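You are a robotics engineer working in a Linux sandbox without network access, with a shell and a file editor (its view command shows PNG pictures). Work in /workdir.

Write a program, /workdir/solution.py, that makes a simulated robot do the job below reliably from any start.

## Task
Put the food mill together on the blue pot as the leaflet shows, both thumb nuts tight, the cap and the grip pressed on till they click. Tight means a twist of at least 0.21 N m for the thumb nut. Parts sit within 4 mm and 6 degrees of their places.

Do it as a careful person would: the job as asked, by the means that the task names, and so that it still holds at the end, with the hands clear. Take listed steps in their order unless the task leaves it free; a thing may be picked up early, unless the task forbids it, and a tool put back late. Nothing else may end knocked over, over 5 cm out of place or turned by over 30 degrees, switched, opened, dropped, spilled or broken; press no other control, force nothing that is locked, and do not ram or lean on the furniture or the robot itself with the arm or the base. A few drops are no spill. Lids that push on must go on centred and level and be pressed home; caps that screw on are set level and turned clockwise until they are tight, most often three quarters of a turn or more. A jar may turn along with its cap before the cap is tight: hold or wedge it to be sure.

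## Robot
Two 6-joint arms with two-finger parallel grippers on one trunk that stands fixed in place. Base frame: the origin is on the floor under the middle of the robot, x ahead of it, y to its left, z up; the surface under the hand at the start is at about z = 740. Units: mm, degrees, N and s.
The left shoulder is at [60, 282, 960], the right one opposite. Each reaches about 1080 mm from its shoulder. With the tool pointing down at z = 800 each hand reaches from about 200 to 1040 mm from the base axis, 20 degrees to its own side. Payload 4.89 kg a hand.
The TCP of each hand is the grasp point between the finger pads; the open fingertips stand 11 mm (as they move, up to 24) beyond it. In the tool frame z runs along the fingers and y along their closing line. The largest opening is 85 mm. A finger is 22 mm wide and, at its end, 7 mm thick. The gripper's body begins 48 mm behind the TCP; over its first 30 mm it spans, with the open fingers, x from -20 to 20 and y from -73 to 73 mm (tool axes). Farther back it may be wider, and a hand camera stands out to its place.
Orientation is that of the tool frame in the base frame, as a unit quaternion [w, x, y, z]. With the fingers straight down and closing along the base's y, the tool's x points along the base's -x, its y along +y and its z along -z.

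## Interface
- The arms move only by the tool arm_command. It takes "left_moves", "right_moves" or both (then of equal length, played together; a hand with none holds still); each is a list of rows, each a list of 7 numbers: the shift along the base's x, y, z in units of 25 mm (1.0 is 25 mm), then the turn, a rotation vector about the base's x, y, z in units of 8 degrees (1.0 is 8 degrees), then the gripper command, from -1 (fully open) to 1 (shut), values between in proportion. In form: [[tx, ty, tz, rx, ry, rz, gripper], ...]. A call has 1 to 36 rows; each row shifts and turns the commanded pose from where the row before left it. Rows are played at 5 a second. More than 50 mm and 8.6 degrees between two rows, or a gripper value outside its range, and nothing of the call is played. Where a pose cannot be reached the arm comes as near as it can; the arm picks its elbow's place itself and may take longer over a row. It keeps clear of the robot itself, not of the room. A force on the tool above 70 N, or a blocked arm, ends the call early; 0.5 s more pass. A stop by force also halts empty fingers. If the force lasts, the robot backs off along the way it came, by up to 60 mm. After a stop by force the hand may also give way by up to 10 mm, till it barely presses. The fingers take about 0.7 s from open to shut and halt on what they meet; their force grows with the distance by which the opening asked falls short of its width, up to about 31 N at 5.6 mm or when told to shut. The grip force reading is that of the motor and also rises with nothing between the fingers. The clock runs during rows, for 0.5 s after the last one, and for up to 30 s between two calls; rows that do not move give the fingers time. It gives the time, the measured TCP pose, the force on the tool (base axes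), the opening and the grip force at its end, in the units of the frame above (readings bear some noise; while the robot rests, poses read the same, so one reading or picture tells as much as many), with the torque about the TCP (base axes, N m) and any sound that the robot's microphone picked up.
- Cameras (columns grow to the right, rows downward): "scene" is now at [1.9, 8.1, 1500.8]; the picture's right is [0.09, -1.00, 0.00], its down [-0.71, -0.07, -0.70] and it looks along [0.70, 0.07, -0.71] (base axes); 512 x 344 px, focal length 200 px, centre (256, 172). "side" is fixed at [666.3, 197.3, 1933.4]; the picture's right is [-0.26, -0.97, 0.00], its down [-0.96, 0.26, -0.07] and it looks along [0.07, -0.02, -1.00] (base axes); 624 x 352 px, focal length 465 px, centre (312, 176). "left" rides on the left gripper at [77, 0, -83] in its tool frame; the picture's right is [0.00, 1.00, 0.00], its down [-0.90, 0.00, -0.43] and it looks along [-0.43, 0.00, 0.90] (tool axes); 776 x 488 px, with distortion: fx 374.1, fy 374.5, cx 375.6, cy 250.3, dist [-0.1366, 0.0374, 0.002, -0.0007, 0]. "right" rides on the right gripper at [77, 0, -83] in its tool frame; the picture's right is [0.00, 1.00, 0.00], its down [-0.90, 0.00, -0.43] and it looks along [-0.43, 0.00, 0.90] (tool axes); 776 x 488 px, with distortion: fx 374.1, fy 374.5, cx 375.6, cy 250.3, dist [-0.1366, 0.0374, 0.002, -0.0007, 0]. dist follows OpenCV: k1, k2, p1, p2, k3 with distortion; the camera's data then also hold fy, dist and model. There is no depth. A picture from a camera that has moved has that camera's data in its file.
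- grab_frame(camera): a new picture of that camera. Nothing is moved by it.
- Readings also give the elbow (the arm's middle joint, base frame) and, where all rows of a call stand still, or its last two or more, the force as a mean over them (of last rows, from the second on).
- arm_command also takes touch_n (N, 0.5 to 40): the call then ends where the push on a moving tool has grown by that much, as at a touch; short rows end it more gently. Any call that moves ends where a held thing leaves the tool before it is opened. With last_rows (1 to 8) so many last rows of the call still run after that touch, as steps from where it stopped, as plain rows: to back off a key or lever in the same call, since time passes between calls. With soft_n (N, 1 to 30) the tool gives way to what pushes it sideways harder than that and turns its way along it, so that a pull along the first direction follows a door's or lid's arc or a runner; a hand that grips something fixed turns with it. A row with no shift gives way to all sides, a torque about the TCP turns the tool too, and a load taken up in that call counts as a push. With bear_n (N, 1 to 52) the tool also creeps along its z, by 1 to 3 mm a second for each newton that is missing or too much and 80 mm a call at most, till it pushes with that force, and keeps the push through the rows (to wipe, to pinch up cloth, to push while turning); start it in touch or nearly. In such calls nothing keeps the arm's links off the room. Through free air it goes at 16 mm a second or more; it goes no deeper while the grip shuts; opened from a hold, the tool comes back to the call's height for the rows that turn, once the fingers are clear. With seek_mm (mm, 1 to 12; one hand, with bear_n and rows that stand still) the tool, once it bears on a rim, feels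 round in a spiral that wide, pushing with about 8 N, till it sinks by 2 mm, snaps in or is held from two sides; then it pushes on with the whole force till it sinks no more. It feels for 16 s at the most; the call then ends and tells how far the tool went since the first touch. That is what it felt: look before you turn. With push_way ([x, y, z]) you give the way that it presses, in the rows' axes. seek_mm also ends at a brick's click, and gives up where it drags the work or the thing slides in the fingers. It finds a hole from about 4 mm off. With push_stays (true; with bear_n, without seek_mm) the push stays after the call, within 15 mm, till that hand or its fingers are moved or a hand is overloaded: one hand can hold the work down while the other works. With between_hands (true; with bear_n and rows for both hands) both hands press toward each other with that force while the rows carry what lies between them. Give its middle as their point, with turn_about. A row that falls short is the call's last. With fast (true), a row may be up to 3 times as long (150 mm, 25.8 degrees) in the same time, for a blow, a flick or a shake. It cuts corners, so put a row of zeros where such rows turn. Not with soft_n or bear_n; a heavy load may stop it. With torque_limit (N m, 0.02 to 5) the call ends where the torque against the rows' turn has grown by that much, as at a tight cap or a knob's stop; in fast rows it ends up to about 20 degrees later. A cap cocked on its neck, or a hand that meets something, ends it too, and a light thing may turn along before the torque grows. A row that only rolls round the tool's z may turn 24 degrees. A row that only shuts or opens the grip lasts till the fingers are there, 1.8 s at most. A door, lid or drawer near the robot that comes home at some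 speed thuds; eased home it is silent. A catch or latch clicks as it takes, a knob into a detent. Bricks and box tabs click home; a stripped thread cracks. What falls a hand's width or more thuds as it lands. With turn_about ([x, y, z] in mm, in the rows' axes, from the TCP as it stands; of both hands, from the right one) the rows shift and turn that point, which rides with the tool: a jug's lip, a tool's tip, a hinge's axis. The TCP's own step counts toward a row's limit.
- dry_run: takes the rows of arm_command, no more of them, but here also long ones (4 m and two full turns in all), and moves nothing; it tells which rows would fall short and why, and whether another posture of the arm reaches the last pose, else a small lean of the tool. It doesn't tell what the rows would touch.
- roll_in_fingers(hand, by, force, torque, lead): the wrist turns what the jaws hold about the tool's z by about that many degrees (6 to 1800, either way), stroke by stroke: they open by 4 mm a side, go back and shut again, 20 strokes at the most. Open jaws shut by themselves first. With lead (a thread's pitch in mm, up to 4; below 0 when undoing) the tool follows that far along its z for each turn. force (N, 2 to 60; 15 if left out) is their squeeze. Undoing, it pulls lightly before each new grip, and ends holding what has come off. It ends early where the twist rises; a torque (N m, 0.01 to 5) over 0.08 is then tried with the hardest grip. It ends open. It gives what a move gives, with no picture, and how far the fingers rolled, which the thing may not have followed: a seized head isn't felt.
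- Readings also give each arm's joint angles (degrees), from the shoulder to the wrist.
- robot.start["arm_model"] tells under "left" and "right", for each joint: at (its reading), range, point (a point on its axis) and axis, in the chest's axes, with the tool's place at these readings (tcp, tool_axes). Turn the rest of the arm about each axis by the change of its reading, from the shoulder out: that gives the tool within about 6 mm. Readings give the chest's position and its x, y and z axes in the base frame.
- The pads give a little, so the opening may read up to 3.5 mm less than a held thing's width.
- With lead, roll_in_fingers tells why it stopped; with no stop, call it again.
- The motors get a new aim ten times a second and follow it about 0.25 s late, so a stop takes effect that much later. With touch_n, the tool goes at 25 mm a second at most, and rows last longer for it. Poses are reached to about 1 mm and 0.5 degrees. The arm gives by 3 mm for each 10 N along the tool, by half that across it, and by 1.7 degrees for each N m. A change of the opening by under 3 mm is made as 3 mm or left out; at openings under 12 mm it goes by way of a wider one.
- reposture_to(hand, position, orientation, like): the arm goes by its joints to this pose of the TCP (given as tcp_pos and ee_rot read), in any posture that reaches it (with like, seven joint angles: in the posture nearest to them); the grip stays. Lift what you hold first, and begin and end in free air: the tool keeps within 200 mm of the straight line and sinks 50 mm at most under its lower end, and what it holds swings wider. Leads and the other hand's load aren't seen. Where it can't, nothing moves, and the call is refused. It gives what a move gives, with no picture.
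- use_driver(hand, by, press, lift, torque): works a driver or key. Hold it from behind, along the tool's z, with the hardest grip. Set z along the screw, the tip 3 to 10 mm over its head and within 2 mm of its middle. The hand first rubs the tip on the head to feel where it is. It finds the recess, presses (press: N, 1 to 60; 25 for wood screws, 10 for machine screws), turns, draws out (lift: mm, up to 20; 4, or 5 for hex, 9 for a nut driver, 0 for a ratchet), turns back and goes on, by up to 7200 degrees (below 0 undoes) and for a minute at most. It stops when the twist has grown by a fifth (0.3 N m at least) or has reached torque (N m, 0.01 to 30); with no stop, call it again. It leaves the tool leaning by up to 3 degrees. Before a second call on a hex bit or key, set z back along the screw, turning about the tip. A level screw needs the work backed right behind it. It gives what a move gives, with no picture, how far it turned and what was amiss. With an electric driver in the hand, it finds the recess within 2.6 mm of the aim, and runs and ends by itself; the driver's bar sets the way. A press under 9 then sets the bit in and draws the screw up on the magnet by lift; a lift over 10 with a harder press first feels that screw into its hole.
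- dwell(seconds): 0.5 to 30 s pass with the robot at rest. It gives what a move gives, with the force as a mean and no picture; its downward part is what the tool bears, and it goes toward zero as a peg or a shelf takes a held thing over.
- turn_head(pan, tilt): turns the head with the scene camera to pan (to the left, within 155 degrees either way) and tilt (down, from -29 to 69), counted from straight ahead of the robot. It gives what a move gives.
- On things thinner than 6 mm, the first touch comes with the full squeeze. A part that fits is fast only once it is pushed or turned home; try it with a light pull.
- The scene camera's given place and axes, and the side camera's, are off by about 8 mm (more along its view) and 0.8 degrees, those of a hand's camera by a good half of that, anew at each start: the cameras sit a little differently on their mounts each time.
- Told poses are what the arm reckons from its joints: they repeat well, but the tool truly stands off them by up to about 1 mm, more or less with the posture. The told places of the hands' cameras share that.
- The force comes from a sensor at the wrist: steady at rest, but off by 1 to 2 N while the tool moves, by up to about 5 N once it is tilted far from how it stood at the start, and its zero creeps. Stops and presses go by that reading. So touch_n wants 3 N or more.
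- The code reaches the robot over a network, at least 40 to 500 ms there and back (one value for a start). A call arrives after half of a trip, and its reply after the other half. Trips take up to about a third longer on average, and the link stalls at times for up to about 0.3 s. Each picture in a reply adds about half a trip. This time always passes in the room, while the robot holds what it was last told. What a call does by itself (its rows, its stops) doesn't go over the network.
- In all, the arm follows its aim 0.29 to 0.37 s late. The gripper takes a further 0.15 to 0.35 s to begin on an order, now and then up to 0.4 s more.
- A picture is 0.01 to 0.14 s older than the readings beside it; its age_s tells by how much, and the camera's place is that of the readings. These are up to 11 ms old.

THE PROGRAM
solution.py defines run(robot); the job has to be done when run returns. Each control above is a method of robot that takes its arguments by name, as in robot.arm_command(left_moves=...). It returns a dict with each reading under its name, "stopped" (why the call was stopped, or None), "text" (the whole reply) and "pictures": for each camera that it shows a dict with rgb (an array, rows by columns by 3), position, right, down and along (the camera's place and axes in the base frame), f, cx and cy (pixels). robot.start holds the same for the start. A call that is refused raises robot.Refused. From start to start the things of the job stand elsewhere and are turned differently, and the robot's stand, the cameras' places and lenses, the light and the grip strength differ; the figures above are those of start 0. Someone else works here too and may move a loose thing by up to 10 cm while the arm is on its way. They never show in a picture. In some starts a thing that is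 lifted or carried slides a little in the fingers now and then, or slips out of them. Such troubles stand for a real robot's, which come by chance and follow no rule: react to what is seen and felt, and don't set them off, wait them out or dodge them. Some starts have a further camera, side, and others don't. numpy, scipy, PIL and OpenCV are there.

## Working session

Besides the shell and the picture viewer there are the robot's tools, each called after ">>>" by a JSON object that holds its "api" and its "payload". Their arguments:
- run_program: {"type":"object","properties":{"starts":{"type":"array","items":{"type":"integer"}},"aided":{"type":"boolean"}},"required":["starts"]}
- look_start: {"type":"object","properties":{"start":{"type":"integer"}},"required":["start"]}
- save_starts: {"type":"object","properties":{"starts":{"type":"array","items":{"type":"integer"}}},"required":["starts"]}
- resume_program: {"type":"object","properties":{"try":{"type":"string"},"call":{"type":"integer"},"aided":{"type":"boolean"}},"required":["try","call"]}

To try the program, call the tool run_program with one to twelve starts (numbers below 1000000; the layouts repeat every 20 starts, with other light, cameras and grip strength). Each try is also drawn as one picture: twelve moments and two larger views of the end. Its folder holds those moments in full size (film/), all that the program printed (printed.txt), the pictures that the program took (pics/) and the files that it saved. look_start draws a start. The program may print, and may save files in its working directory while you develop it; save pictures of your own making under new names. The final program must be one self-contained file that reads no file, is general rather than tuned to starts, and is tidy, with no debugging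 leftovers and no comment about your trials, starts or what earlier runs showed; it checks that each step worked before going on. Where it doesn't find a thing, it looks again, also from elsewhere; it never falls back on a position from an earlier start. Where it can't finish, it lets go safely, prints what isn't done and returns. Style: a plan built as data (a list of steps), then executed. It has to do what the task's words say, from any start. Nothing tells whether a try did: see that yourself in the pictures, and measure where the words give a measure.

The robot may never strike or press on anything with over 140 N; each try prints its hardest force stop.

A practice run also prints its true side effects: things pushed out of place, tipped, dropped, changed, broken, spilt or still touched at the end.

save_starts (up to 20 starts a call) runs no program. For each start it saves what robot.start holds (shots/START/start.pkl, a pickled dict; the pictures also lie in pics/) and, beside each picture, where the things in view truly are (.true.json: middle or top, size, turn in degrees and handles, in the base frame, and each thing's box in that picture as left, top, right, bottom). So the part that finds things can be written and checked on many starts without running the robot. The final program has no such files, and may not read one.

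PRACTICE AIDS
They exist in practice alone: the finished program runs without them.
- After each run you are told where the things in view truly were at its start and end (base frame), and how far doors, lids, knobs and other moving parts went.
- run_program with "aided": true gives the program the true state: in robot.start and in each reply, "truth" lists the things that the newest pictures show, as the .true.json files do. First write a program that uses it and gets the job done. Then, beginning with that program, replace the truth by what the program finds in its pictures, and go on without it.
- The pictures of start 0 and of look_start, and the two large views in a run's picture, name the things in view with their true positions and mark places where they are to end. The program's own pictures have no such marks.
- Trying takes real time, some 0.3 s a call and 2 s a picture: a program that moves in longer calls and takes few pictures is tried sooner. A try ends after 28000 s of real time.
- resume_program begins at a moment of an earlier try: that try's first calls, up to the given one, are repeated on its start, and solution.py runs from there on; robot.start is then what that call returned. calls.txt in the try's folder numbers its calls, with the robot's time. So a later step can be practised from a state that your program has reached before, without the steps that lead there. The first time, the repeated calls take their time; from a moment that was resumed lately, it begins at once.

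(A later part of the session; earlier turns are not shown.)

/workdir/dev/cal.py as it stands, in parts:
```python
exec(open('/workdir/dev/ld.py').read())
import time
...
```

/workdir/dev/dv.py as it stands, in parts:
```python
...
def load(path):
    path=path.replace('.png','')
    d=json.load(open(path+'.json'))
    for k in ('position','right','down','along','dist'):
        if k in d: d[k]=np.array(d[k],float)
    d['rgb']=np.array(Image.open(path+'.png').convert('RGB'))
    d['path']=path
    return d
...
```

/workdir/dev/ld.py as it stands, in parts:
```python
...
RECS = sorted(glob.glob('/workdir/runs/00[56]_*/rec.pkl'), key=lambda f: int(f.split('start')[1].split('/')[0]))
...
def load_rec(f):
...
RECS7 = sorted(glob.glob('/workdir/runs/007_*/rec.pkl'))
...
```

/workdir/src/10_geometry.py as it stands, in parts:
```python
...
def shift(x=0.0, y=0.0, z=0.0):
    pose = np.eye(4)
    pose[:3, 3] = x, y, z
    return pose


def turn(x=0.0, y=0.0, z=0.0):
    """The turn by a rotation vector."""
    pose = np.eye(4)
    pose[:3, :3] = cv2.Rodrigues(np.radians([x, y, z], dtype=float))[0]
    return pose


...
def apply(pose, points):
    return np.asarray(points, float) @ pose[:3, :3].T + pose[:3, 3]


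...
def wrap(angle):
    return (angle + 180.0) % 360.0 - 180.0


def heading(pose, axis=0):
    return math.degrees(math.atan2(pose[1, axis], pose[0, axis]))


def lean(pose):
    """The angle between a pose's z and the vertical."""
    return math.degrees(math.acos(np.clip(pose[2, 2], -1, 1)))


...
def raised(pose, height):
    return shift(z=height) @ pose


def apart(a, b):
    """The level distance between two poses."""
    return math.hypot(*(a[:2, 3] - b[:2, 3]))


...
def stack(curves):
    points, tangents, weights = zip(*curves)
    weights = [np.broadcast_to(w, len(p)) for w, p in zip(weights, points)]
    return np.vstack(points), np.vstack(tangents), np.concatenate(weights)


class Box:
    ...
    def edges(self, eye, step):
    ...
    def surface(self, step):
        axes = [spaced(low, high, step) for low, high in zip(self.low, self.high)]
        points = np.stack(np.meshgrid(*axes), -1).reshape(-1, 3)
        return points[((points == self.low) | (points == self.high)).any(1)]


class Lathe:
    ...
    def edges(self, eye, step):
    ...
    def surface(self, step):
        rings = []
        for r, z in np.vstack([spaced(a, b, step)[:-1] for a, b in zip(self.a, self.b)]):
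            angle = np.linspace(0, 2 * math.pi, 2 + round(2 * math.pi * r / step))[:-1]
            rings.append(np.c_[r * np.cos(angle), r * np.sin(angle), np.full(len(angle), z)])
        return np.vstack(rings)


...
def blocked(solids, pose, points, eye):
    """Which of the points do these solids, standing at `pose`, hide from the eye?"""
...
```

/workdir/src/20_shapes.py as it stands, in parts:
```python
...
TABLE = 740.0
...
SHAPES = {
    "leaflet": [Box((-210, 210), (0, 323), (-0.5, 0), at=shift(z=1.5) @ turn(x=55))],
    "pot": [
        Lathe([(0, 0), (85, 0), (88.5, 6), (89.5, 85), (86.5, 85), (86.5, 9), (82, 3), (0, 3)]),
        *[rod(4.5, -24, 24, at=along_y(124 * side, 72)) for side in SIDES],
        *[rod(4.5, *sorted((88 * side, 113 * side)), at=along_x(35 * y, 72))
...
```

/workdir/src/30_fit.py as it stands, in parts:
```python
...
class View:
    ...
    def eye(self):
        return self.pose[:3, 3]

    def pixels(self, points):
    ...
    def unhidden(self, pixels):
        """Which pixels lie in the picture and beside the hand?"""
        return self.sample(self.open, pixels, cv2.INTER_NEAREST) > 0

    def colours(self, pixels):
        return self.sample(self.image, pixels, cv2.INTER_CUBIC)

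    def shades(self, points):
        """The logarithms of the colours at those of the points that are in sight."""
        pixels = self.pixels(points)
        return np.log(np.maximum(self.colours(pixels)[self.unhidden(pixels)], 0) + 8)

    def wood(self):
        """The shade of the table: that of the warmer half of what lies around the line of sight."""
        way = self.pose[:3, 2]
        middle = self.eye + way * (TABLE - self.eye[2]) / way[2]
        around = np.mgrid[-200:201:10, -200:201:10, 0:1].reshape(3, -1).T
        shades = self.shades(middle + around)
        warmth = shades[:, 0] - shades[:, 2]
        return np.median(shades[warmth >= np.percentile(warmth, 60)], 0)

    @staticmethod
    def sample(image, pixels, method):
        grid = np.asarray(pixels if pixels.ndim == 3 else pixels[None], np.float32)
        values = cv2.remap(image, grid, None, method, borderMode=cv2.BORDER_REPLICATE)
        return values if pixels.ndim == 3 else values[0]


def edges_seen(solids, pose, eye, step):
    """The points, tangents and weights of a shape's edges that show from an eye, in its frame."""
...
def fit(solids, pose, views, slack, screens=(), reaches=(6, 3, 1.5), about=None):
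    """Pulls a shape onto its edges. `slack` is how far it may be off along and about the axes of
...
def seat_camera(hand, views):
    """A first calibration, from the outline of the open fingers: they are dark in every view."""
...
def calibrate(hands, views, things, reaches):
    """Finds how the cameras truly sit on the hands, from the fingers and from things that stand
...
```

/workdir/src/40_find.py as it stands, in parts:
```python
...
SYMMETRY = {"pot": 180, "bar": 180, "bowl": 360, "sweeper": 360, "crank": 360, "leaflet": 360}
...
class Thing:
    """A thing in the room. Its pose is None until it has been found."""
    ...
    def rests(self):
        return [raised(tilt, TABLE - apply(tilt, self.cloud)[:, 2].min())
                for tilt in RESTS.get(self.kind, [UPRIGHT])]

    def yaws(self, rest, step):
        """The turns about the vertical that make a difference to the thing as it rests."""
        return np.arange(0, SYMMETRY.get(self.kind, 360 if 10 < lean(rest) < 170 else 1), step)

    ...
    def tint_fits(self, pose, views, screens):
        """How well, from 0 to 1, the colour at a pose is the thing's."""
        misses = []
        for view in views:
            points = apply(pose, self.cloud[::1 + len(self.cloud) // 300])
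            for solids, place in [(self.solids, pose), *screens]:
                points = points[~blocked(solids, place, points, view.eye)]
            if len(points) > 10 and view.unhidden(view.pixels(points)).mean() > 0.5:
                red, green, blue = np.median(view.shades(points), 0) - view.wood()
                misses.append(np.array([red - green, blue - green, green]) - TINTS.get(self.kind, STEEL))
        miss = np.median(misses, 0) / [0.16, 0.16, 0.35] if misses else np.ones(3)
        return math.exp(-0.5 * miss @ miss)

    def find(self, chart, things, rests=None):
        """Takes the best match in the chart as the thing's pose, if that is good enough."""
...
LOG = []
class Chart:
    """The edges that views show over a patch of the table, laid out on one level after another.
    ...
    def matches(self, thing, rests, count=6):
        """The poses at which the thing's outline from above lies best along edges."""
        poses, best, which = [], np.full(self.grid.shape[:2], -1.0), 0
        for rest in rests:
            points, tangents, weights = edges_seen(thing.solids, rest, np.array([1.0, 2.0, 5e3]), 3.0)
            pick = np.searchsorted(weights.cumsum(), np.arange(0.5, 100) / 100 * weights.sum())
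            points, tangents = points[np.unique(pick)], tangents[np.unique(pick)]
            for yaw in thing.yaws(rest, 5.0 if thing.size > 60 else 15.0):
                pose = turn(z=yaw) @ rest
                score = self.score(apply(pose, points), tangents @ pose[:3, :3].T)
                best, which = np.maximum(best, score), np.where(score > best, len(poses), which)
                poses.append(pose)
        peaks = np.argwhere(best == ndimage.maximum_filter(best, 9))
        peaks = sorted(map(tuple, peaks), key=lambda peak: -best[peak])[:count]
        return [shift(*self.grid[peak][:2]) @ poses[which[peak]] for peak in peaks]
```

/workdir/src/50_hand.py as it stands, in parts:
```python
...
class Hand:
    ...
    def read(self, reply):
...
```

View /tmp/a.png

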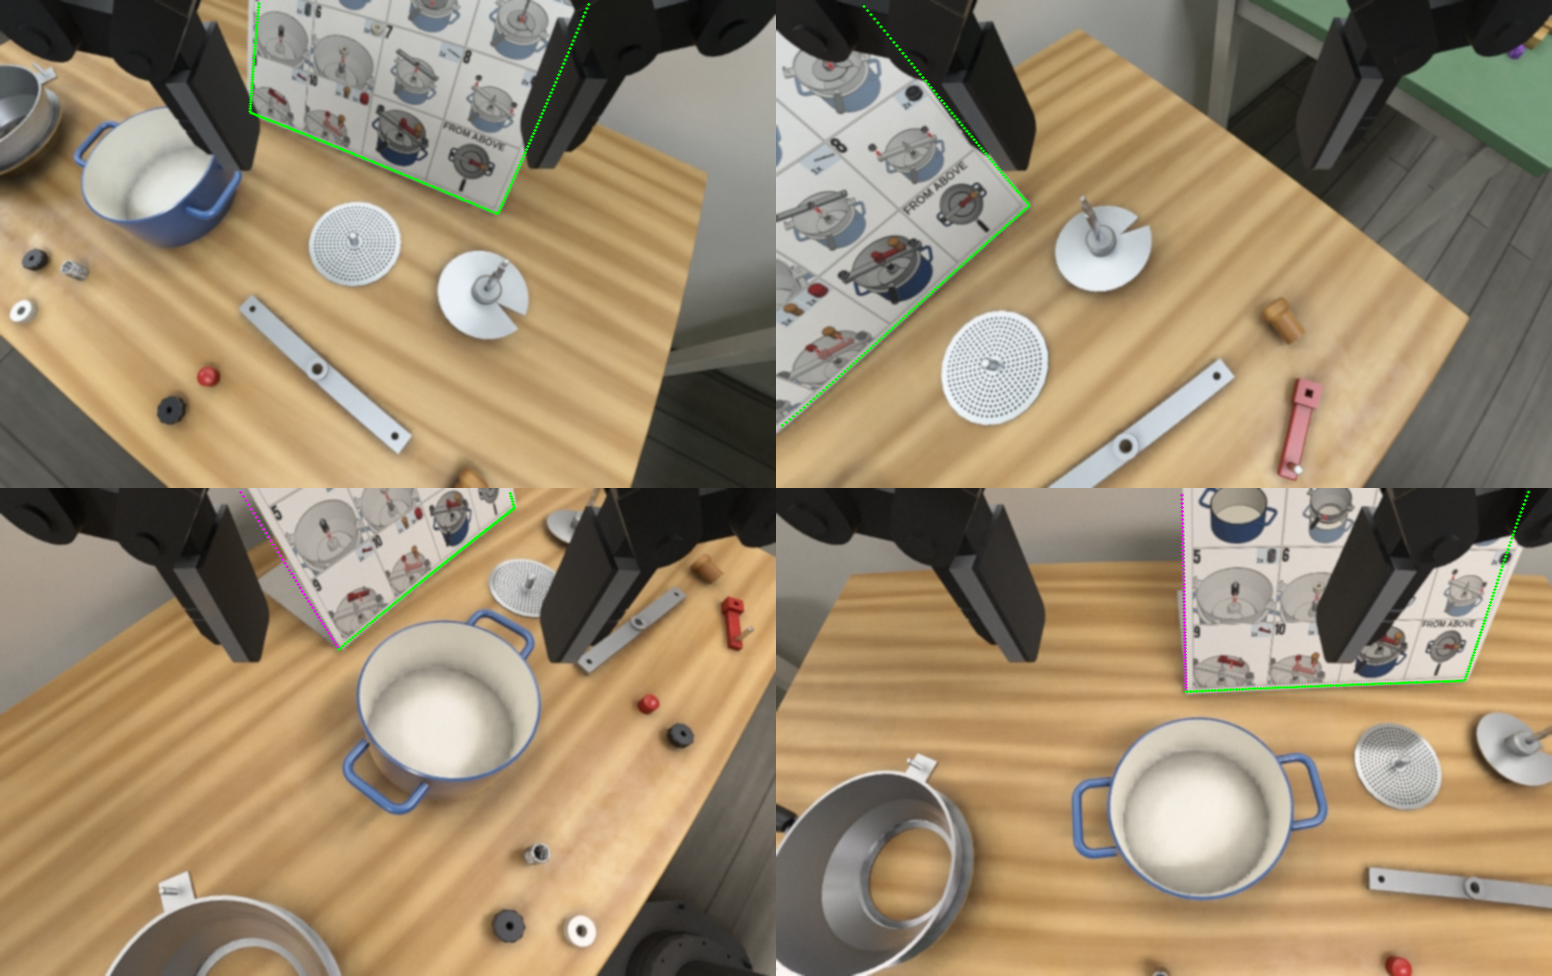

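```bash
cd /workdir; export OMP_NUM_THREADS=1 OPENBLAS_NUM_THREADS=1
python3 - <<'E'
s=open('src/40_find.py').read()
s=s.replace('''            if len(points) > 10 and view.unhidden(view.pixels(points)).mean() > 0.5:
''','''            if len(points) and view.unhidden(view.pixels(points)).sum() > 10:
''')
s=s.replace("thing.yaws(rest, 5.0 if thing.size > 60 else 15.0)","thing.yaws(rest, math.degrees(2.5 * self.cell / thing.size))")
s=s.replace("ndimage.maximum_filter(best, 9))","ndimage.maximum_filter(best, 5 + int(thing.size / self.cell)))")
open('src/40_find.py','w').write(s)
E
cat > dev/det.py <<'E'
exec(open('/workdir/dev/ld.py').read())
import time
fs=(RECS7+RECS)[eval(sys.argv[1])]
for f in fs:
    t0=time.time()
    hands,views,truth=load_rec(f); V=views[:8 if f in RECS7 else 6]
    for H in hands.values(): seat_camera(H,[v for v in V if v.hand is H])
    big=[Thing(n) for n in('pot','bowl','sweeper','disc','bar')]; leaf=Thing('leaflet')
    small=[Thing(n) for n in('crank','first nut','second nut','cap','collar','spring','grip')]
    things=big+[leaf]+small; LOG.clear()
    ch=Chart(V,(440,-560),(1150,900),4.)
    for t in big: t.find(ch,things)
    t1=time.time()
    calibrate(list(hands.values()),V,[t for t in big[:5] if t.pose is not None],(10,6,4,2.5,1.5))
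    t2=time.time()
    leaf.find(Chart(V,(440,-560),(1400,900),8.),things)
    ch=Chart(V,(440,-560),(1150,800),2.)
    for t in small: t.find(ch,things,t.rests()[:1])
    calibrate(list(hands.values()),V,[t for t in things if t.pose is not None and t is not leaf],(2.5,1.5))
    out=f[-11:-8]+' %.0f %.0f %.0f'%(t1-t0,t2-t1,time.time()-t2)
    for t in things:
        tr=[p for n,p in truth.items() if n.rstrip('2')==t.kind]
        L=[(min([np.linalg.norm((apply(p,t.middle)-apply(q,t.middle))[:2]) for q in tr]+[999]),s,v) for n,p,s,v in LOG if n==t.name]
        good=max([v for d,s,v in L if d<12]+[0]); bad=max([v for d,s,v in L if d>=12]+[0])
        e=min([np.linalg.norm((apply(t.pose,t.middle)-apply(q,t.middle))[:2]) for q in tr]+[999]) if t.pose is not None else -1
        ye=wrap((heading(t.pose)-heading(tr[0]))*360/SYMMETRY[t.kind])*SYMMETRY[t.kind]/360 if t.kind in SYMMETRY and t.pose is not None and tr else 0
        out+=' %s %d/%d%s'%(t.kind[:3],good*100,bad*100,'' if 0<=e<3 and abs(ye)<3 else '[%.0f,%.0f]'%(e,ye))
    print(out,flush=True)
    pickle.dump(({h:H.mount for h,H in hands.items()},{t.name:t.pose for t in things}),open(f.replace('rec.pkl','det.pkl'),'wb'))
E
timeout 570 python3 dev/det.py 'slice(0,13)' > /tmp/o1 & timeout 570 python3 dev/det.py 'slice(13,26)' > /tmp/o2; wait; cat /tmp/o1 /tmp/o2
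```

```text
294 9 2 11 pot 50/35 bow 56/16 swe 58/44 dis 56/36 bar 67/3 lea 0/31[187,178] cra 87/6 nut 85/2 nut 81/2 cap 88/0 col 81/1 spr 54/1 gri 53/0
315 9 2 11 pot 43/10 bow 72/14 swe 48/37 dis 54/38 bar 61/4 lea 0/24[-1,0] cra 83/0 nut 85/1 nut 85/1 cap 89/0 col 78/0 spr 71/9 gri 54/0
336 9 2 10 pot 51/19 bow 73/11 swe 63/31 dis 46/31 bar 59/4 lea 0/25[-1,0] cra 69/0 nut 87/0 nut 71/0 cap 85/0 col 79/0 spr 74/28 gri 57/0
357 8 2 11 pot 51/21 bow 67/5 swe 64/32 dis 58/33 bar 76/1 lea 0/15[-1,0] cra 79/8 nut 82/3 nut 82/3 cap 89/0 col 64/0 spr 66/0 gri 45/0
378 9 2 12 pot 46/5 bow 67/4 swe 78/41 dis 51/32 bar 74/2 lea 0/3[-1,0] cra 76/0 nut 83/4 nut 79/4 cap 89/0 col 63/0 spr 80/33 gri 62/0
399 9 2 11 pot 53/18 bow 80/10 swe 64/42 dis 67/28 bar 67/4 lea 15/4[-1,0] cra 85/7 nut 86/1 nut 85/1 cap 91/0 col 78/0 spr 76/14 gri 70/0
404 9 2 12 pot 56/18 bow 72/9 swe 51/46 dis 61/38 bar 69/4 lea 0/16[-1,0] cra 74/0 nut 87/1 nut 84/1 cap 90/0 col 82/0 spr 74/34 gri 50/0
406 9 2 12 pot 42/8 bow 52/3 swe 50/34 dis 28/1[-1,0] bar 46/3 lea 0/18[-1,0] cra 76/0 nut 87/3 nut 85/3 cap 72/0 col 78/0 spr 78/1 gri 58/0
408 9 2 11 pot 43/22 bow 49/5 swe 45/38 dis 51/3 bar 40/2 lea 0/15[-1,0] cra 88/0 nut 84/5 nut 81/5 cap 84/0 col 74/0 spr 80/32 gri 52/0
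411 8 2 10 pot 53/24 bow 70/16 swe 39/35 dis 36/33 bar 34/10 lea 0/4[-1,0] cra 77/0 nut 83/2 nut 76/2 cap 68/0 col 79/0 spr 77/12 gri 54/0
417 9 2 11 pot 35/15 bow 57/19 swe 53/42 dis 67/31 bar 72/2 lea 0/17[-1,0] cra 74/25 nut 87/3 nut 86/3 cap 94/0 col 64/0 spr 73/29 gri 51/0
418 8 2 11 pot 43/30 bow 56/5 swe 69/36 dis 59/25 bar 75/1 lea 0/12[-1,0] cra 85/0 nut 73/3 nut 69/3 cap 83/0 col 71/0 spr 75/35 gri 60/1
rt0 7 1 9 pot 51/14 bow 81/18 swe 67/45 dis 54/33 bar 63/3 lea 0/6[-1,0] cra 45/0 nut 81/0 nut 70/0 cap 87/0 col 83/0 spr 78/0 gri 58/19
t21 7 1 9 pot 51/29 bow 71/7 swe 64/36 dis 51/38 bar 78/9 lea 0/7[-1,0] cra 85/1 nut 83/2 nut 74/2 cap 85/0 col 70/0 spr 82/0 gri 41/0[4,0]
t42 7 1 9 pot 49/29 bow 84/7 swe 39/47[187,-67] dis 0/30[196,0] bar 64/4 lea 0/35[186,180] cra 73/0 nut 83/2 nut 82/2 cap 76/0 col 69/0 spr 48/0 gri 58/0
t63 7 1 9 pot 47/13 bow 60/10 swe 75/42 dis 71/34 bar 63/5 lea 0/30[852,-96] cra 83/0 nut 85/1 nut 64/1 cap 86/0 col 74/6 spr 41/0 gri 53/0
t84 7 1 9 pot 46/11 bow 55/10 swe 54/41 dis 65/1 bar 64/5 lea 0/18[-1,0] cra 84/0 nut 85/0 nut 83/0 cap 88/0 col 74/0 spr 67/2 gri 0/0[-1,0]
105 6 1 8 pot 48/9 bow 73/15 swe 74/28 dis 56/3 bar 77/2 lea 0/5[-1,0] cra 78/0 nut 80/3 nut 72/3 cap 51/0 col 72/0 spr 72/0 gri 0/0[-1,0]
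126 7 1 9 pot 38/9 bow 73/6 swe 80/45 dis 78/2 bar 87/6 lea 0/17[-1,0] cra 73/0 nut 81/3 nut 80/3 cap 64/0 col 73/0 spr 75/0 gri 57/0
147 7 1 9 pot 47/8 bow 62/11 swe 66/43 dis 56/35 bar 67/5 lea 0/4[-1,0] cra 79/0 nut 80/0 nut 80/0 cap 84/0 col 73/0 spr 74/11 gri 55/0
168 7 1 9 pot 53/7 bow 75/5 swe 56/39 dis 67/6 bar 46/14 lea 0/14[-1,0] cra 73/0 nut 79/2 nut 78/2 cap 66/0 col 70/0 spr 77/12 gri 52/0
189 7 1 9 pot 56/7 bow 71/15 swe 54/55[273,150] dis 0/40[246,0] bar 69/3 lea 0/4[-1,0] cra 44/0 nut 81/1 nut 73/1 cap 41/0 col 72/0 spr 80/0 gri 60/0
210 7 2 10 pot 45/7 bow 70/14 swe 53/41 dis 56/37 bar 61/3 lea 0/5[-1,0] cra 78/0 nut 79/2 nut 61/2 cap 70/0 col 85/0 spr 77/0 gri 55/0
231 8 1 9 pot 41/22 bow 61/7 swe 50/44 dis 54/32 bar 57/2 lea 0/20[-1,0] cra 70/0 nut 83/1 nut 82/1 cap 64/0 col 75/0 spr 79/11 gri 64/0
252 7 1 9 pot 43/12 bow 67/11 swe 55/43 dis 52/35 bar 49/4 lea 0/4[-1,0] cra 76/0 nut 86/2 nut 77/2 cap 89/0 col 73/0 spr 76/36 gri 63/0
273 7 2 9 pot 52/6 bow 81/10 swe 49/35 dis 40/1 bar 71/3 lea 0/5[-1,0] cra 91/0 nut 81/2 nut 74/2 cap 87/0 col 77/3 spr 56/0 gri 49/0
```

```bash
cd /workdir; export OMP_NUM_THREADS=1 OPENBLAS_NUM_THREADS=1
cat > src/40_find.py <<'E'


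# ----------------------------------------------------------------------------------------------
# Finding things on the table
# ----------------------------------------------------------------------------------------------

UPRIGHT, ON_ITS_SIDE, UPSIDE_DOWN = np.eye(4), turn(y=90), turn(x=180)
RESTS = {       # how a thing can lie on the table, the likeliest way first
    "grip": [turn(y=83.7), UPRIGHT],
    "spring": [UPRIGHT, ON_ITS_SIDE],
    "collar": [UPRIGHT, ON_ITS_SIDE],
    "cap": [UPRIGHT, ON_ITS_SIDE],
    "nut": [UPRIGHT, UPSIDE_DOWN],
}
SYMMETRY = {"pot": 180, "bar": 180, "bowl": 360, "sweeper": 360, "crank": 360, "leaflet": 360}
STEEL, RED = (-0.18, 0.32, 0.0), (0.49, 0.17, -0.62)
TINTS = {       # against the table's wood: the logarithms of red / green, blue / green and green
    "crank": RED, "cap": RED, "nut": (-0.19, 0.3, -0.68), "grip": (0.07, -0.06, -0.1),
    "collar": (-0.17, 0.3, 0.25), "spring": (-0.12, 0.26, -0.2), "bowl": (-0.14, 0.29, -0.34),
}
ON_TABLE = (6, 6, 0, 0, 0, 6)       # the slack of a thing that is known to rest on the table
SURE = 0.3                          # the merit from which a thing counts as found


class Thing:
    """A thing in the room. Its pose is None until it has been found."""

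    def __init__(self, name):
        self.name, self.kind = name, name.split()[-1]
        self.solids = SHAPES[self.kind]
        self.cloud = surface(self.solids, 5.0)
        self.size = np.linalg.norm(self.cloud, axis=1).max()
        self.middle = (self.cloud.min(0) + self.cloud.max(0)) / 2
        self.pose = None

    def rests(self):
        return [raised(tilt, TABLE - apply(tilt, self.cloud)[:, 2].min())
                for tilt in RESTS.get(self.kind, [UPRIGHT])]

    def yaws(self, rest, step):
        """The turns about the vertical that make a difference to the thing as it rests."""
        return np.arange(0, SYMMETRY.get(self.kind, 360 if 10 < lean(rest) < 170 else 1), step)

    def others(self, things):
        return [other for other in things if other is not self and other.pose is not None]

    def screens(self, things, pose):
        """What of the other things might hide this one at a pose."""
        return [(other.solids, other.pose) for other in self.others(things)
                if apart(other.pose, pose) < self.size + 2.5 * other.size]

    def tint_fits(self, pose, views, screens):
        """How well, from 0 to 1, the colour at a pose is the thing's."""
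        tints = []
        for view in views:
            points = apply(pose, self.cloud[::1 + len(self.cloud) // 300])
            for solids, place in [(self.solids, pose), *screens]:
                points = points[~blocked(solids, place, points, view.eye)]
            if len(points) and (seen := view.unhidden(view.pixels(points))).sum() > 10:
                tints.append(np.median(view.tints(points[seen]), 0))
        if not tints:
            return 0.0
        miss = (np.median(tints, 0) - TINTS.get(self.kind, STEEL)) / [0.16, 0.16, 0.35]
        return math.exp(-0.5 * miss @ miss)

    def sighting(self, pose, views, things, reaches):
        """Fits the thing from a guess. Returns how well it matches there, and the pose."""
        screens = self.screens(things, pose)
        pose, support = fit(self.solids, pose, views, ON_TABLE, screens, reaches)
        LOG.append((self.name, pose, support, support * self.tint_fits(pose, views, screens)))
        return support * self.tint_fits(pose, views, screens), pose


LOG = []
class Chart:
    """The edges that views show over a patch of the table, laid out on one level after another.
    An edge is a complex number whose angle is twice its direction, so that views can be averaged."""

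    def __init__(self, views, low, high, cell):
        self.views, self.cell = views, cell
        axes = [np.arange(a, b, cell) for a, b in zip(low, high)]
        self.grid = np.stack(np.meshgrid(*axes, [TABLE], indexing="ij"), -1)[:, :, 0]
        self.layers = {}

    def layer(self, level):
        if level not in self.layers:
            total, count = 0.0, 0.5
            for view in self.views:
                pixels = view.pixels(self.grid + [0, 0, 2 * self.cell * level])
                image = view.colours(pixels)
                slope = cv2.Sobel(image, -1, 0, 1) + 1j * cv2.Sobel(image, -1, 1, 0)
                edge = (slope ** 2).sum(-1) / (8 * (cv2.blur(image.mean(-1), (5, 5)) + 30)) ** 2
                seen = ndimage.binary_erosion(view.unhidden(pixels))
                total, count = total + seen * edge / (np.abs(edge) + 0.06 ** 2), count + seen
            self.layers[level] = ndimage.gaussian_filter(total / count, 0.7).astype(np.complex64)
        return self.layers[level]

    def score(self, points, tangents):
        """For each cell: how well an outline, shifted there, lies along edges."""
        total = np.zeros(self.grid.shape[:2], np.float32)
        cells = np.round((points - [0, 0, TABLE]) / self.cell / [1, 1, 2]).astype(int)
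        for (i, j, level), (x, y, _) in zip(cells, tangents):
            here = np.s_[max(-i, 0):-i if i > 0 else None, max(-j, 0):-j if j > 0 else None]
            there = np.s_[max(i, 0):i if i < 0 else None, max(j, 0):j if j < 0 else None]
            total[here] -= (self.layer(level)[there] * complex(x, -y) ** 2).real
        return total / len(cells)

    def matches(self, thing, rests, things, count=6):
        """The free places at which the thing's outline from above lies best along edges."""
        poses, best, which = [], np.full(self.grid.shape[:2], -1.0), 0
        for rest in rests:
            points, tangents, weights = edges_seen(thing.solids, rest, np.array([1.0, 2.0, 5e3]), 3.0)
            pick = np.unique(np.searchsorted(weights.cumsum(), np.arange(0.5, 100) / 100 * weights.sum()))
            for yaw in thing.yaws(rest, math.degrees(2.5 * self.cell / thing.size)):
                pose = turn(z=yaw) @ rest
                score = self.score(apply(pose, points[pick]), tangents[pick] @ pose[:3, :3].T)
                best, which = np.maximum(best, score), np.where(score > best, len(poses), which)
                poses.append(pose)
        peaks = np.argwhere(best == ndimage.maximum_filter(best, 5 + int(thing.size / self.cell)))
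        places = (shift(*self.grid[peak][:2]) @ poses[which[peak]]
                  for peak in sorted(map(tuple, peaks), key=lambda peak: -best[peak]))
        return itertools.islice((pose for pose in places if vacant(thing, pose, things)), count)

    def find(self, wanted, things, every_rest=False):
        """Gives each wanted thing the pose that matches best, the surest first. Returns those
        that the views don't show."""
        sightings = [(*thing.sighting(pose, self.views, things, (2.5 * self.cell, 3, 1.5)), thing)
                     for thing in wanted
                     for pose in self.matches(thing, thing.rests()[:None if every_rest else 1], things)]
        missing = list(wanted)
        for merit, pose, thing in sorted(sightings, key=lambda sighting: -sighting[0]):
            if merit > SURE and thing in missing and vacant(thing, pose, things):
                thing.pose = pose
                missing.remove(thing)
        return missing

    def find_leaflet(self, leaflet):
        """The leaflet's stand is where no view shows wood, with wood before it and at its sides."""
        bare = np.any([view.unhidden(view.pixels(self.grid))
                       & (np.abs(view.tints(self.grid)) < [0.1, 0.17, 0.5]).all(-1)
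                       for view in self.views], 0).astype(np.float32)
        around = np.mgrid[-40:41, -40:41, 0:1].reshape(3, 81, 81).transpose(1, 2, 0) * self.cell
        best = 0.6
        for yaw in leaflet.yaws(UPRIGHT, 3.0):
            x, y, _ = apply(turn(z=-yaw), around).transpose(2, 0, 1)
            under = (np.abs(x) < 210) & (y > 0) & (y < 100)
            beside = (np.abs(x) < 250) & (y > -25) & (y < 100) & ~under
            score = cv2.filter2D(bare, -1, beside / beside.sum() - under / under.sum(), borderType=0)
            if score.max() > best:
                best = score.max()
                leaflet.pose = shift(*self.grid.reshape(-1, 3)[score.argmax()]) @ turn(z=yaw)
        LOG.append(('leaflet', leaflet.pose, best, best))


def vacant(thing, pose, things):
    """Is there no other thing over the spot where the thing would have its middle?"""
    middle = apply(pose, thing.middle)[:2]
    return all(np.linalg.norm(apply(other.pose, other.cloud)[:, :2] - middle, axis=1).min() > 6
               for other in thing.others(things))
E
python3 - <<'E'
s=open('src/30_fit.py').read()
a=s.index('    def shades(self'); b=s.index('    @staticmethod\n    def sample')
s=s[:a]+'''    def shades(self, points):
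        red, green, blue = np.moveaxis(np.log(self.colours(self.pixels(points)).clip(0) + 8), -1, 0)
        return np.stack([red - green, blue - green, green], -1)

    def tints(self, points):
        """The shades at points against the wood's, which is the warmest colour around."""
        way = self.pose[:3, 2]
        around = np.mgrid[-200:201:10, -200:201:10, 0:1].reshape(3, -1).T
        around = around + self.eye + way * (TABLE - self.eye[2]) / way[2]
        shades = self.shades(around[self.unhidden(self.pixels(around))])
        warmth = shades[:, 0] - shades[:, 1]
        return self.shades(points) - np.median(shades[warmth >= np.percentile(warmth, 60)], 0)

'''+s[b:]
open('src/30_fit.py','w').write(s)
s=open('dev/det.py').read()
a=s.index('    big=['); b=s.index("    out=f[-11")
s=s[:a]+'''    big=[Thing(n) for n in('pot','bowl','bar')]; mid=[Thing('disc'),Thing('sweeper')]; leaf=Thing('leaflet')
    small=[Thing(n) for n in('crank','first nut','second nut','cap','collar','spring','grip')]
    things=big+mid+[leaf]+small; LOG.clear()
    Chart(V,(440,-560),(1150,900),4.).find(big,things)
    t1=time.time()
    calibrate(list(hands.values()),V,[t for t in big if t.pose is not None],(10,6,4,2.5,1.5))
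    t2=time.time()
    Chart(V,(440,-560),(1400,900),8.).find_leaflet(leaf)
    Chart(V,(440,-560),(1150,900),3.).find(mid,things)
    Chart(V,(440,-560),(1150,800),2.).find(small,things)
    calibrate(list(hands.values()),V,[t for t in things if t.pose is not None and t is not leaf],(2.5,1.5))
'''+s[b:]
s=s.replace("if n==t.name]","if n==t.name and p is not None]").replace("d<12","d<22").replace("d>=12","d>=22")
open('dev/det.py','w').write(s)
E
timeout 570 python3 dev/det.py 'slice(0,13)' > /tmp/o1 & timeout 570 python3 dev/det.py 'slice(13,26)' > /tmp/o2; wait; cat /tmp/o1 /tmp/o2
```

```text
294 6 1 19 pot 50/35 bow 47/16 bar 69/3 dis 72/29 swe 73/40 lea 94/0[5,0] cra 75/4 nut 44/4 nut 44/4 cap 80/11 col 79/1 spr 65/3 gri 55/21
315 6 1 19 pot 43/12 bow 74/14 bar 59/3 dis 74/40 swe 71/37 lea 93/0 cra 75/0 nut 48/1 nut 48/1 cap 81/4 col 76/6 spr 67/7 gri 51/21
336 6 1 17 pot 53/24 bow 74/10 bar 60/5 dis 57/33 swe 74/28 lea 91/0[5,0] cra 52/0 nut 57/1 nut 57/1 cap 68/13 col 77/6 spr 77/25 gri 58/26
357 6 1 20 pot 50/21 bow 65/15 bar 77/1 dis 55/32 swe 70/27 lea 93/0 cra 73/1 nut 50/4 nut 50/4 cap 76/16 col 62/5 spr 70/22 gri 47/17
378 7 1 20 pot 47/10 bow 62/14 bar 73/3 dis 54/47 swe 79/38 lea 0/88[999,0] cra 81/0 nut 58/6 nut 58/6 cap 71/14 col 62/0 spr 79/17 gri 60/19
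399 7 1 20 pot 55/22 bow 73/10 bar 66/4 dis 67/39 swe 73/39 lea 90/0 cra 78/0 nut 64/2 nut 64/2 cap 65/6 col 77/5 spr 77/16 gri 69/11
404 6 1 19 pot 56/24 bow 73/12 bar 67/3 dis 68/33 swe 69/42 lea 0/93[999,0] cra 77/0 nut 83/1 nut 83/1 cap 73/7 col 80/0 spr 75/18 gri 51/12
406 6 1 19 pot 44/10 bow 49/13 bar 45/3 dis 58/48 swe 75/30 lea 0/95[999,0] cra 65/0 nut 48/4 nut 48/4 cap 70/7 col 75/4 spr 76/26 gri 57/19
408 6 1 17 pot 42/24 bow 46/15 bar 38/2 dis 82/42 swe 79/42 lea 0/81[999,0] cra 82/0 nut 56/6 nut 56/6 cap 68/8 col 71/7 spr 79/19 gri 53/21
411 6 1 17 pot 53/25 bow 67/16 bar 33/11 dis 68/21 swe 64/31 lea 91/0[4,-0] cra 77/0 nut 43/3 nut 43/3 cap 56/21 col 79/2 spr 78/9 gri 55/22
417 6 1 18 pot 34/20 bow 58/23 bar 72/1 dis 80/29 swe 66/46 lea 94/0 cra 73/0 nut 49/5 nut 49/5 cap 78/2 col 61/6 spr 74/24 gri 50/13
418 6 1 18 pot 44/29 bow 50/16 bar 73/1 dis 64/40 swe 77/31 lea 0/81[999,0] cra 80/0 nut 43/7 nut 43/7[-1,0] cap 60/19 col 67/0 spr 76/16 gri 58/21
rt0 5 1 14 pot 54/15 bow 74/18 bar 65/3 dis 74/40 swe 79/44 lea 93/0[3,0] cra 36/0[2,-179] nut 48/1 nut 48/1 cap 65/3 col 79/1 spr 75/9 gri 57/35
t21 5 1 15 pot 51/29[4,-0] bow 67/12[4,0] bar 76/8 dis 46/33 swe 62/35 lea 93/0[4,1] cra 59/0 nut 48/2[5,0] nut 48/2[5,0] cap 48/5 col 60/5[4,0] spr 63/20[4,0] gri 46/12
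t42 5 1 15 pot 49/29 bow 82/10 bar 64/4 dis 73/32 swe 68/42 lea 94/0[4,0] cra 76/0 nut 48/2 nut 48/2 cap 64/4 col 67/2 spr 67/10 gri 57/19
t63 5 1 15 pot 51/15 bow 60/10 bar 60/5 dis 72/43 swe 77/42 lea 90/0[9,-0] cra 85/0 nut 61/1 nut 61/1 cap 78/13 col 74/5 spr 43/10[4,0] gri 56/12
t84 5 1 15 pot 49/12 bow 50/10 bar 65/5 dis 62/24 swe 59/36 lea 0/95[999,0] cra 80/0 nut 84/0 nut 84/0 cap 74/12 col 80/1 spr 68/17 gri 51/15
105 5 1 15 pot 49/9 bow 72/16 bar 80/2 dis 62/37 swe 81/26 lea 93/0[6,0] cra 56/0 nut 44/4 nut 44/4 cap 61/22 col 65/0 spr 74/11 gri 0/27[-1,0]
126 5 1 16 pot 55/11 bow 64/10 bar 80/5 dis 72/42 swe 77/35 lea 91/0[7,1] cra 52/0 nut 51/4 nut 51/4 cap 47/10 col 74/4 spr 76/24 gri 57/17
147 5 1 16 pot 53/8 bow 57/11 bar 64/5 dis 68/33 swe 72/44 lea 92/0[9,-2] cra 69/0 nut 54/6 nut 54/6 cap 79/36 col 72/5 spr 74/16 gri 56/19
168 5 1 15 pot 51/9 bow 70/16 bar 46/14 dis 78/38 swe 75/43 lea 0/91[999,0] cra 79/0 nut 43/4 nut 43/4 cap 77/16 col 64/5 spr 77/11 gri 53/23
189 5 1 15 pot 57/11 bow 68/15 bar 70/3 dis 77/30 swe 60/49 lea 94/0[4,1] cra 86/0 nut 48/1 nut 48/1 cap 18/31[-1,0] col 73/1 spr 81/12 gri 61/18
210 5 1 15 pot 45/11 bow 64/14 bar 59/3 dis 70/30 swe 70/44 lea 92/0[11,-1] cra 66/0 nut 77/2 nut 77/2 cap 75/3 col 83/5 spr 77/8 gri 54/23
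231 5 1 14 pot 42/22 bow 59/9 bar 55/2 dis 65/25 swe 67/43 lea 93/0[4,-0] cra 80/0 nut 45/1 nut 45/1 cap 54/31 col 75/1 spr 78/39 gri 67/25
252 5 1 14 pot 50/12 bow 70/11 bar 47/3 dis 61/25 swe 62/37 lea 94/0[5,1] cra 52/0 nut 65/2 nut 65/2 cap 79/4 col 75/7 spr 74/36 gri 64/15
273 5 1 14 pot 52/9 bow 78/14 bar 70/2 dis 56/33 swe 69/33 lea 93/0[4,0] cra 65/0 nut 46/2 nut 46/2[-1,0] cap 75/4 col 74/3 spr 72/11 gri 50/26
```

```bash
cd /workdir; export OMP_NUM_THREADS=1 OPENBLAS_NUM_THREADS=1
cat > /tmp/a.py <<'E'
exec(open('/workdir/dev/ld.py').read())
f=RECS7[0]
hands,views,truth=load_rec(f); V=views[:8]
M,P=pickle.load(open(f.replace('rec.pkl','det.pkl'),'rb'))
for h in hands: hands[h].mount=M[h]
t=Thing('first nut')
ch=Chart(V,(440,-560),(1150,800),2.)
for p in ch.matches(t,t.rests()[:1],[t]):
    m,q=t.sighting(p,V,[t],(5,3,1.5)); print(p[:3,3],q[:3,3],LOG[-1][2:])
print(truth['nut'][:3,3],truth['nut2'][:3,3])
E
python3 /tmp/a.py; grep -n "TINTS" src/*
```

```text
[660. 118. 740.] [660.33 118.42 740.  ] (np.float64(0.8925724833051143), np.float64(0.43606073855983724))
[598. 110. 740.] [597.75 109.62 740.  ] (np.float64(0.8999144568006844), np.float64(0.31641115730867614))
[660. 314. 740.] [659.65 315.29 740.  ] (np.float64(0.4237247712748832), np.float64(0.04171665846698838))
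[ 566. -260.  740.] [ 566.13 -259.87  740.  ] (np.float64(0.4877863430598531), np.float64(1.294729455303445e-06))
[960. 220. 740.] [960.61 220.56 740.  ] (np.float64(0.4157551141999041), np.float64(0.020005537994174056))
[ 684. -232.  740.] [ 683.61 -231.04  740.  ] (np.float64(0.3825694552424164), np.float64(0.01385327599413967))
[660. 119. 740.] [598. 110. 740.]
src/40_find.py:17:TINTS = {       # against the table's wood: the logarithms of red / green, blue / green and green
src/40_find.py:63:        miss = (np.median(tints, 0) - TINTS.get(self.kind, STEEL)) / [0.16, 0.16, 0.35]
```

```bash
cd /workdir; export OMP_NUM_THREADS=1 OPENBLAS_NUM_THREADS=1
cat > /tmp/a.py <<'E'
exec(open('/workdir/dev/ld.py').read())
f=RECS7[0]
hands,views,truth=load_rec(f); V=views[:8]
M,P=pickle.load(open(f.replace('rec.pkl','det.pkl'),'rb'))
for h in hands: hands[h].mount=M[h]
t=Thing('first nut'); pose=P['first nut']
for view in V:
    points = apply(pose, t.cloud); points = points[~blocked(t.solids, pose, points, view.eye)]
    seen = view.unhidden(view.pixels(points))
    if seen.sum()>10: print(len(points),seen.sum(),np.percentile(view.tints(points[seen]),[20,50,80],axis=0).ravel(), (view.shades(points)-view.tints(points))[0])
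E
python3 /tmp/a.py
```

```text
80 80 [-0.2   0.01 -1.06 -0.06  0.13 -0.82  0.    0.35 -0.58] [ 0.26 -0.45  5.2 ]
79 79 [-0.17  0.05 -0.91 -0.05  0.15 -0.63  0.    0.36 -0.42] [ 0.26 -0.46  5.14]
79 79 [-0.2   0.01 -1.   -0.04  0.1  -0.82  0.02  0.35 -0.55] [ 0.26 -0.45  5.17]
79 79 [-0.2   0.08 -0.95 -0.08  0.17 -0.69 -0.    0.37 -0.45] [ 0.23 -0.47  5.23]
80 80 [-0.18  0.08 -0.89 -0.06  0.18 -0.59 -0.02  0.37 -0.4 ] [ 0.23 -0.46  5.19]
86 86 [-0.18  0.12 -0.77 -0.09  0.22 -0.59 -0.03  0.35 -0.41] [ 0.22 -0.46  5.2 ]
```

```bash
cd /workdir; export OMP_NUM_THREADS=1 OPENBLAS_NUM_THREADS=1
python3 - <<'E'
s=open('src/40_find.py').read()
a=s.index('    def tint_fits'); b=s.index('    def sighting')
s=s[:a]+'''    def tint(self, pose, views, screens):
        """The colour that the views show where the thing would be, well inside its outline."""
        tints = []
        for view in views:
            points = apply(pose, self.cloud[::1 + len(self.cloud) // 300])
            for solids, place in [(self.solids, pose), *screens]:
                points = points[~blocked(solids, place, points, view.eye)]
            if len(points) > 10:
                points = 0.75 * points + 0.25 * points.mean(0)
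                seen = view.unhidden(view.pixels(points))
                tints += [np.median(view.tints(points[seen]), 0)] if seen.sum() > 10 else []
        return np.median(tints, 0) if tints else np.ones(3)

'''+s[b:]
s=s.replace('''        LOG.append((self.name, pose, support, support * self.tint_fits(pose, views, screens)))
        return support * self.tint_fits(pose, views, screens), pose
''','''        miss = (self.tint(pose, views, screens) - TINTS.get(self.kind, STEEL)) / [0.2, 0.16, 0.4]
        LOG.append((self.name, pose, support, support * math.exp(-0.5 * miss @ miss)))
        return support * math.exp(-0.5 * miss @ miss), pose
''')
open('src/40_find.py','w').write(s)
E
cat > /tmp/a.py <<'E'
exec(open('/workdir/dev/ld.py').read())
import collections
C=collections.defaultdict(list)
for f in RECS7+RECS:
    hands,views,truth=load_rec(f)
    M,P=pickle.load(open(f.replace('rec.pkl','det.pkl'),'rb'))
    for h in hands: hands[h].mount=M[h]
    for n,p in P.items():
        if p is None or n=='leaflet': continue
        t=Thing(n)
        for v in views:
            c=t.tint(p,[v],[])
            if c[0]!=1: C[t.kind].append(c)
for n,c in C.items(): print(n,len(c),*np.percentile(c,[5,25,50,75,95],axis=0).T)
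E
python3 /tmp/a.py
```

```text
pot 282 [-0.27 -0.2  -0.19 -0.18 -0.17] [0.27 0.29 0.3  0.32 0.56] [-0.71  0.09  0.16  0.22  0.29]
bowl 135 [-0.22 -0.2  -0.18 -0.14 -0.08] [0.2  0.3  0.33 0.35 0.38] [-0.51 -0.43 -0.34 -0.28 -0.19]
bar 279 [-0.24 -0.23 -0.22 -0.21 -0.19] [0.34 0.36 0.37 0.39 0.4 ] [-0.09  0.05  0.16  0.25  0.34]
disc 264 [-0.27 -0.24 -0.22 -0.21 -0.19] [0.3  0.35 0.38 0.41 0.45] [-0.37 -0.15  0.13  0.3   0.39]
sweeper 213 [-0.25 -0.23 -0.22 -0.21 -0.2 ] [0.34 0.36 0.38 0.39 0.42] [-0.15  0.01  0.13  0.26  0.4 ]
crank 252 [0.32 0.59 0.72 0.78 0.84] [0.2  0.24 0.27 0.3  0.36] [-0.96 -0.88 -0.8  -0.66 -0.28]
nut 468 [-0.23 -0.22 -0.21 -0.2  -0.17] [0.33 0.36 0.38 0.39 0.41] [-0.9  -0.8  -0.73 -0.6  -0.37]
cap 214 [0.62 0.67 0.7  0.74 0.79] [0.17 0.23 0.26 0.27 0.29] [-1.12 -0.9  -0.83 -0.77 -0.69]
collar 230 [-0.27 -0.22 -0.2  -0.19 -0.17] [0.29 0.32 0.34 0.37 0.43] [0.09 0.28 0.39 0.45 0.55]
spring 226 [-0.19 -0.18 -0.16 -0.15 -0.12] [0.25 0.3  0.32 0.34 0.37] [-0.64 -0.37 -0.27 -0.18 -0.03]
grip 202 [0.08 0.09 0.1  0.11 0.13] [-0.16 -0.14 -0.12 -0.1  -0.07] [-0.36 -0.24 -0.18 -0.14 -0.07]
```

```bash
cd /workdir; export OMP_NUM_THREADS=1 OPENBLAS_NUM_THREADS=1
python3 - <<'E'
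s=open('src/40_find.py').read()
a=s.index('STEEL, RED ='); b=s.index('ON_TABLE =')
s=s[:a]+'''STEEL, RED = (-0.21, 0.35, 0.1), (0.66, 0.26, -0.78)
TINTS = {       # against the table's wood: the logarithms of red / green, blue / green and green
    "crank": RED, "cap": RED, "nut": (-0.21, 0.37, -0.7), "grip": (0.1, -0.12, -0.18),
    "collar": (-0.2, 0.34, 0.38), "spring": (-0.16, 0.32, -0.27), "bowl": (-0.18, 0.33, -0.34),
}
'''+s[b:]
s=s.replace('''        miss = (self.tint(pose, views, screens) - TINTS.get(self.kind, STEEL)) / [0.2, 0.16, 0.4]
''','''        tint = np.array(TINTS.get(self.kind, STEEL))
        miss = (self.tint(pose, views, screens) - tint) / ([0.06, 0.06, 0.3] + 0.25 * np.abs(tint))
''').replace('count=6','count=8')
open('src/40_find.py','w').write(s)
s=open('dev/det.py').read()
s=s.replace("0<=e<3 and","0<=e<(15 if t is leaf else 3) and")
open('dev/det.py','w').write(s)
E
timeout 570 python3 dev/det.py 'slice(0,13)' > /tmp/o1 & timeout 570 python3 dev/det.py 'slice(13,26)' > /tmp/o2; wait; cat /tmp/o1 /tmp/o2 | sed 's/ lea [^ ]*//' 
```

```text
294 7 1 19 pot 44/29 bow 48/22 bar 69/1 dis 79/33 swe 85/44 cra 87/30 nut 87/3 nut 87/3 cap 93/42 col 65/1 spr 52/17 gri 60/0
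315 7 1 20 pot 36/23 bow 69/17 bar 52/1 dis 62/41 swe 75/32 cra 77/2 nut 85/14 nut 85/14 cap 89/34 col 77/6 spr 68/36 gri 52/0
336 7 1 19 pot 49/25 bow 69/11 bar 59/1 dis 68/34 swe 84/34 cra 86/0 nut 88/2 nut 88/2 cap 92/40 col 79/7 spr 73/28 gri 62/0
357 7 1 21 pot 48/18 bow 72/16 bar 76/0 dis 67/33 swe 85/34 cra 88/21 nut 88/9 nut 88/9 cap 94/39 col 71/5 spr 69/29 gri 55/0
378 7 1 20 pot 55/32 bow 72/16 bar 69/0 dis 66/52 swe 88/45 cra 87/0 nut 89/2 nut 89/2 cap 87/32 col 75/10 spr 79/17 gri 65/0
399 7 1 20 pot 52/27 bow 81/13 bar 69/1 dis 74/44 swe 83/45 cra 78/0 nut 86/10 nut 86/10 cap 92/32 col 78/7 spr 77/16 gri 69/0
404 7 1 21 pot 52/22 bow 67/16 bar 72/0 dis 64/35 swe 79/43 cra 87/0 nut 89/2 nut 89/2 cap 90/47 col 83/0 spr 77/26 gri 62/0
406 7 1 21 pot 43/6 bow 56/11 bar 46/0 dis 62/49 swe 84/38 cra 85/0 nut 86/4 nut 86/4 cap 82/31 col 78/4 spr 76/24 gri 66/4
408 8 1 23 pot 44/21 bow 50/10 bar 38/0 dis 65/43 swe 86/36 cra 80/0 nut 87/13 nut 87/13 cap 89/35 col 79/7 spr 79/30 gri 61/0
411 8 1 22 pot 49/22 bow 69/11 bar 36/9 dis 70/26 swe 76/42 cra 87/0 nut 84/13 nut 84/13 cap 81/37 col 78/2 spr 80/23 gri 62/3
417 8 1 21 pot 40/30 bow 65/22 bar 71/0 dis 84/29 swe 80/51 cra 71/0 nut 90/17 nut 90/17 cap 93/23 col 78/3 spr 73/24 gri 63/0
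418 7 1 21 pot 47/15 bow 59/21 bar 74/1 dis 66/45 swe 88/38 cra 80/0 nut 86/3 nut 86/3 cap 82/31 col 78/0 spr 74/15 gri 57/1
rt0 6 1 17 pot 51/14 bow 82/15 bar 62/0 dis 53/42 swe 85/40 cra 61/0 nut 82/1 nut 82/1 cap 81/29 col 78/1 spr 79/30 gri 62/8
t21 6 1 16 pot 46/26[4,-0] bow 75/6[4,0] bar 79/3 dis 56/34 swe 73/41 cra 62/0 nut 82/20[5,0] nut 82/20[5,0] cap 65/22 col 57/2[4,0] spr 65/15[4,0] gri 50/1
t42 6 1 15 pot 45/28 bow 84/11 bar 63/1 dis 77/38 swe 77/47 cra 83/0 nut 87/3 nut 87/3 cap 88/38 col 63/1 spr 54/16 gri 64/0
t63 6 1 16 pot 44/11 bow 66/14 bar 59/1 dis 72/44 swe 86/42 cra 74/0 nut 84/7 nut 84/7 cap 91/29 col 74/6 spr 55/19[4,0] gri 57/0
t84 6 1 16 pot 47/8 bow 54/12 bar 67/2 dis 56/23 swe 66/34 cra 87/2 nut 85/12 nut 85/12 cap 90/39 col 69/2 spr 67/17 gri 56/0
105 6 1 16 pot 44/7 bow 73/16 bar 73/0 dis 73/39 swe 89/31 cra 87/0 nut 83/2 nut 83/2 cap 60/40 col 77/0 spr 68/16 gri 39/8
126 6 1 16 pot 49/9 bow 78/6 bar 84/1 dis 76/44 swe 79/38 cra 85/0 nut 79/6 nut 79/6 cap 71/26 col 78/5 spr 77/20 gri 59/0
147 6 1 16 pot 50/4 bow 62/16 bar 69/1 dis 52/37 swe 83/40 cra 83/0 nut 83/19 nut 83/19 cap 93/35 col 74/3 spr 75/18 gri 64/4
168 6 1 16 pot 48/8 bow 76/15 bar 45/6 dis 48/42 swe 87/33 cra 89/0 nut 88/8 nut 88/8 cap 85/36 col 68/5 spr 76/19 gri 62/5
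189 6 1 17 pot 52/9 bow 76/20 bar 74/0 dis 74/36 swe 75/44 cra 72/0 nut 86/2 nut 86/2 cap 81/33 col 83/1 spr 81/16 gri 70/1
210 6 1 17 pot 43/11 bow 78/11 bar 60/0 dis 64/31 swe 82/37 cra 73/0 nut 82/8 nut 82/8 cap 89/31 col 87/4 spr 77/13 gri 58/3
231 6 1 18 pot 43/26 bow 66/9 bar 58/0 dis 67/27 swe 82/46 cra 84/0 nut 87/14 nut 87/14 cap 83/36 col 73/5 spr 77/37 gri 64/2
252 6 1 18 pot 49/29 bow 75/8 bar 52/0 dis 53/26 swe 72/47 cra 84/0 nut 84/2 nut 84/2 cap 92/35 col 46/3 spr 71/30 gri 67/1
273 6 1 17 pot 47/22 bow 84/13 bar 67/0 dis 68/31 swe 82/43 cra 81/0 nut 85/14 nut 85/14 cap 90/28 col 81/4 spr 67/17 gri 53/1
```

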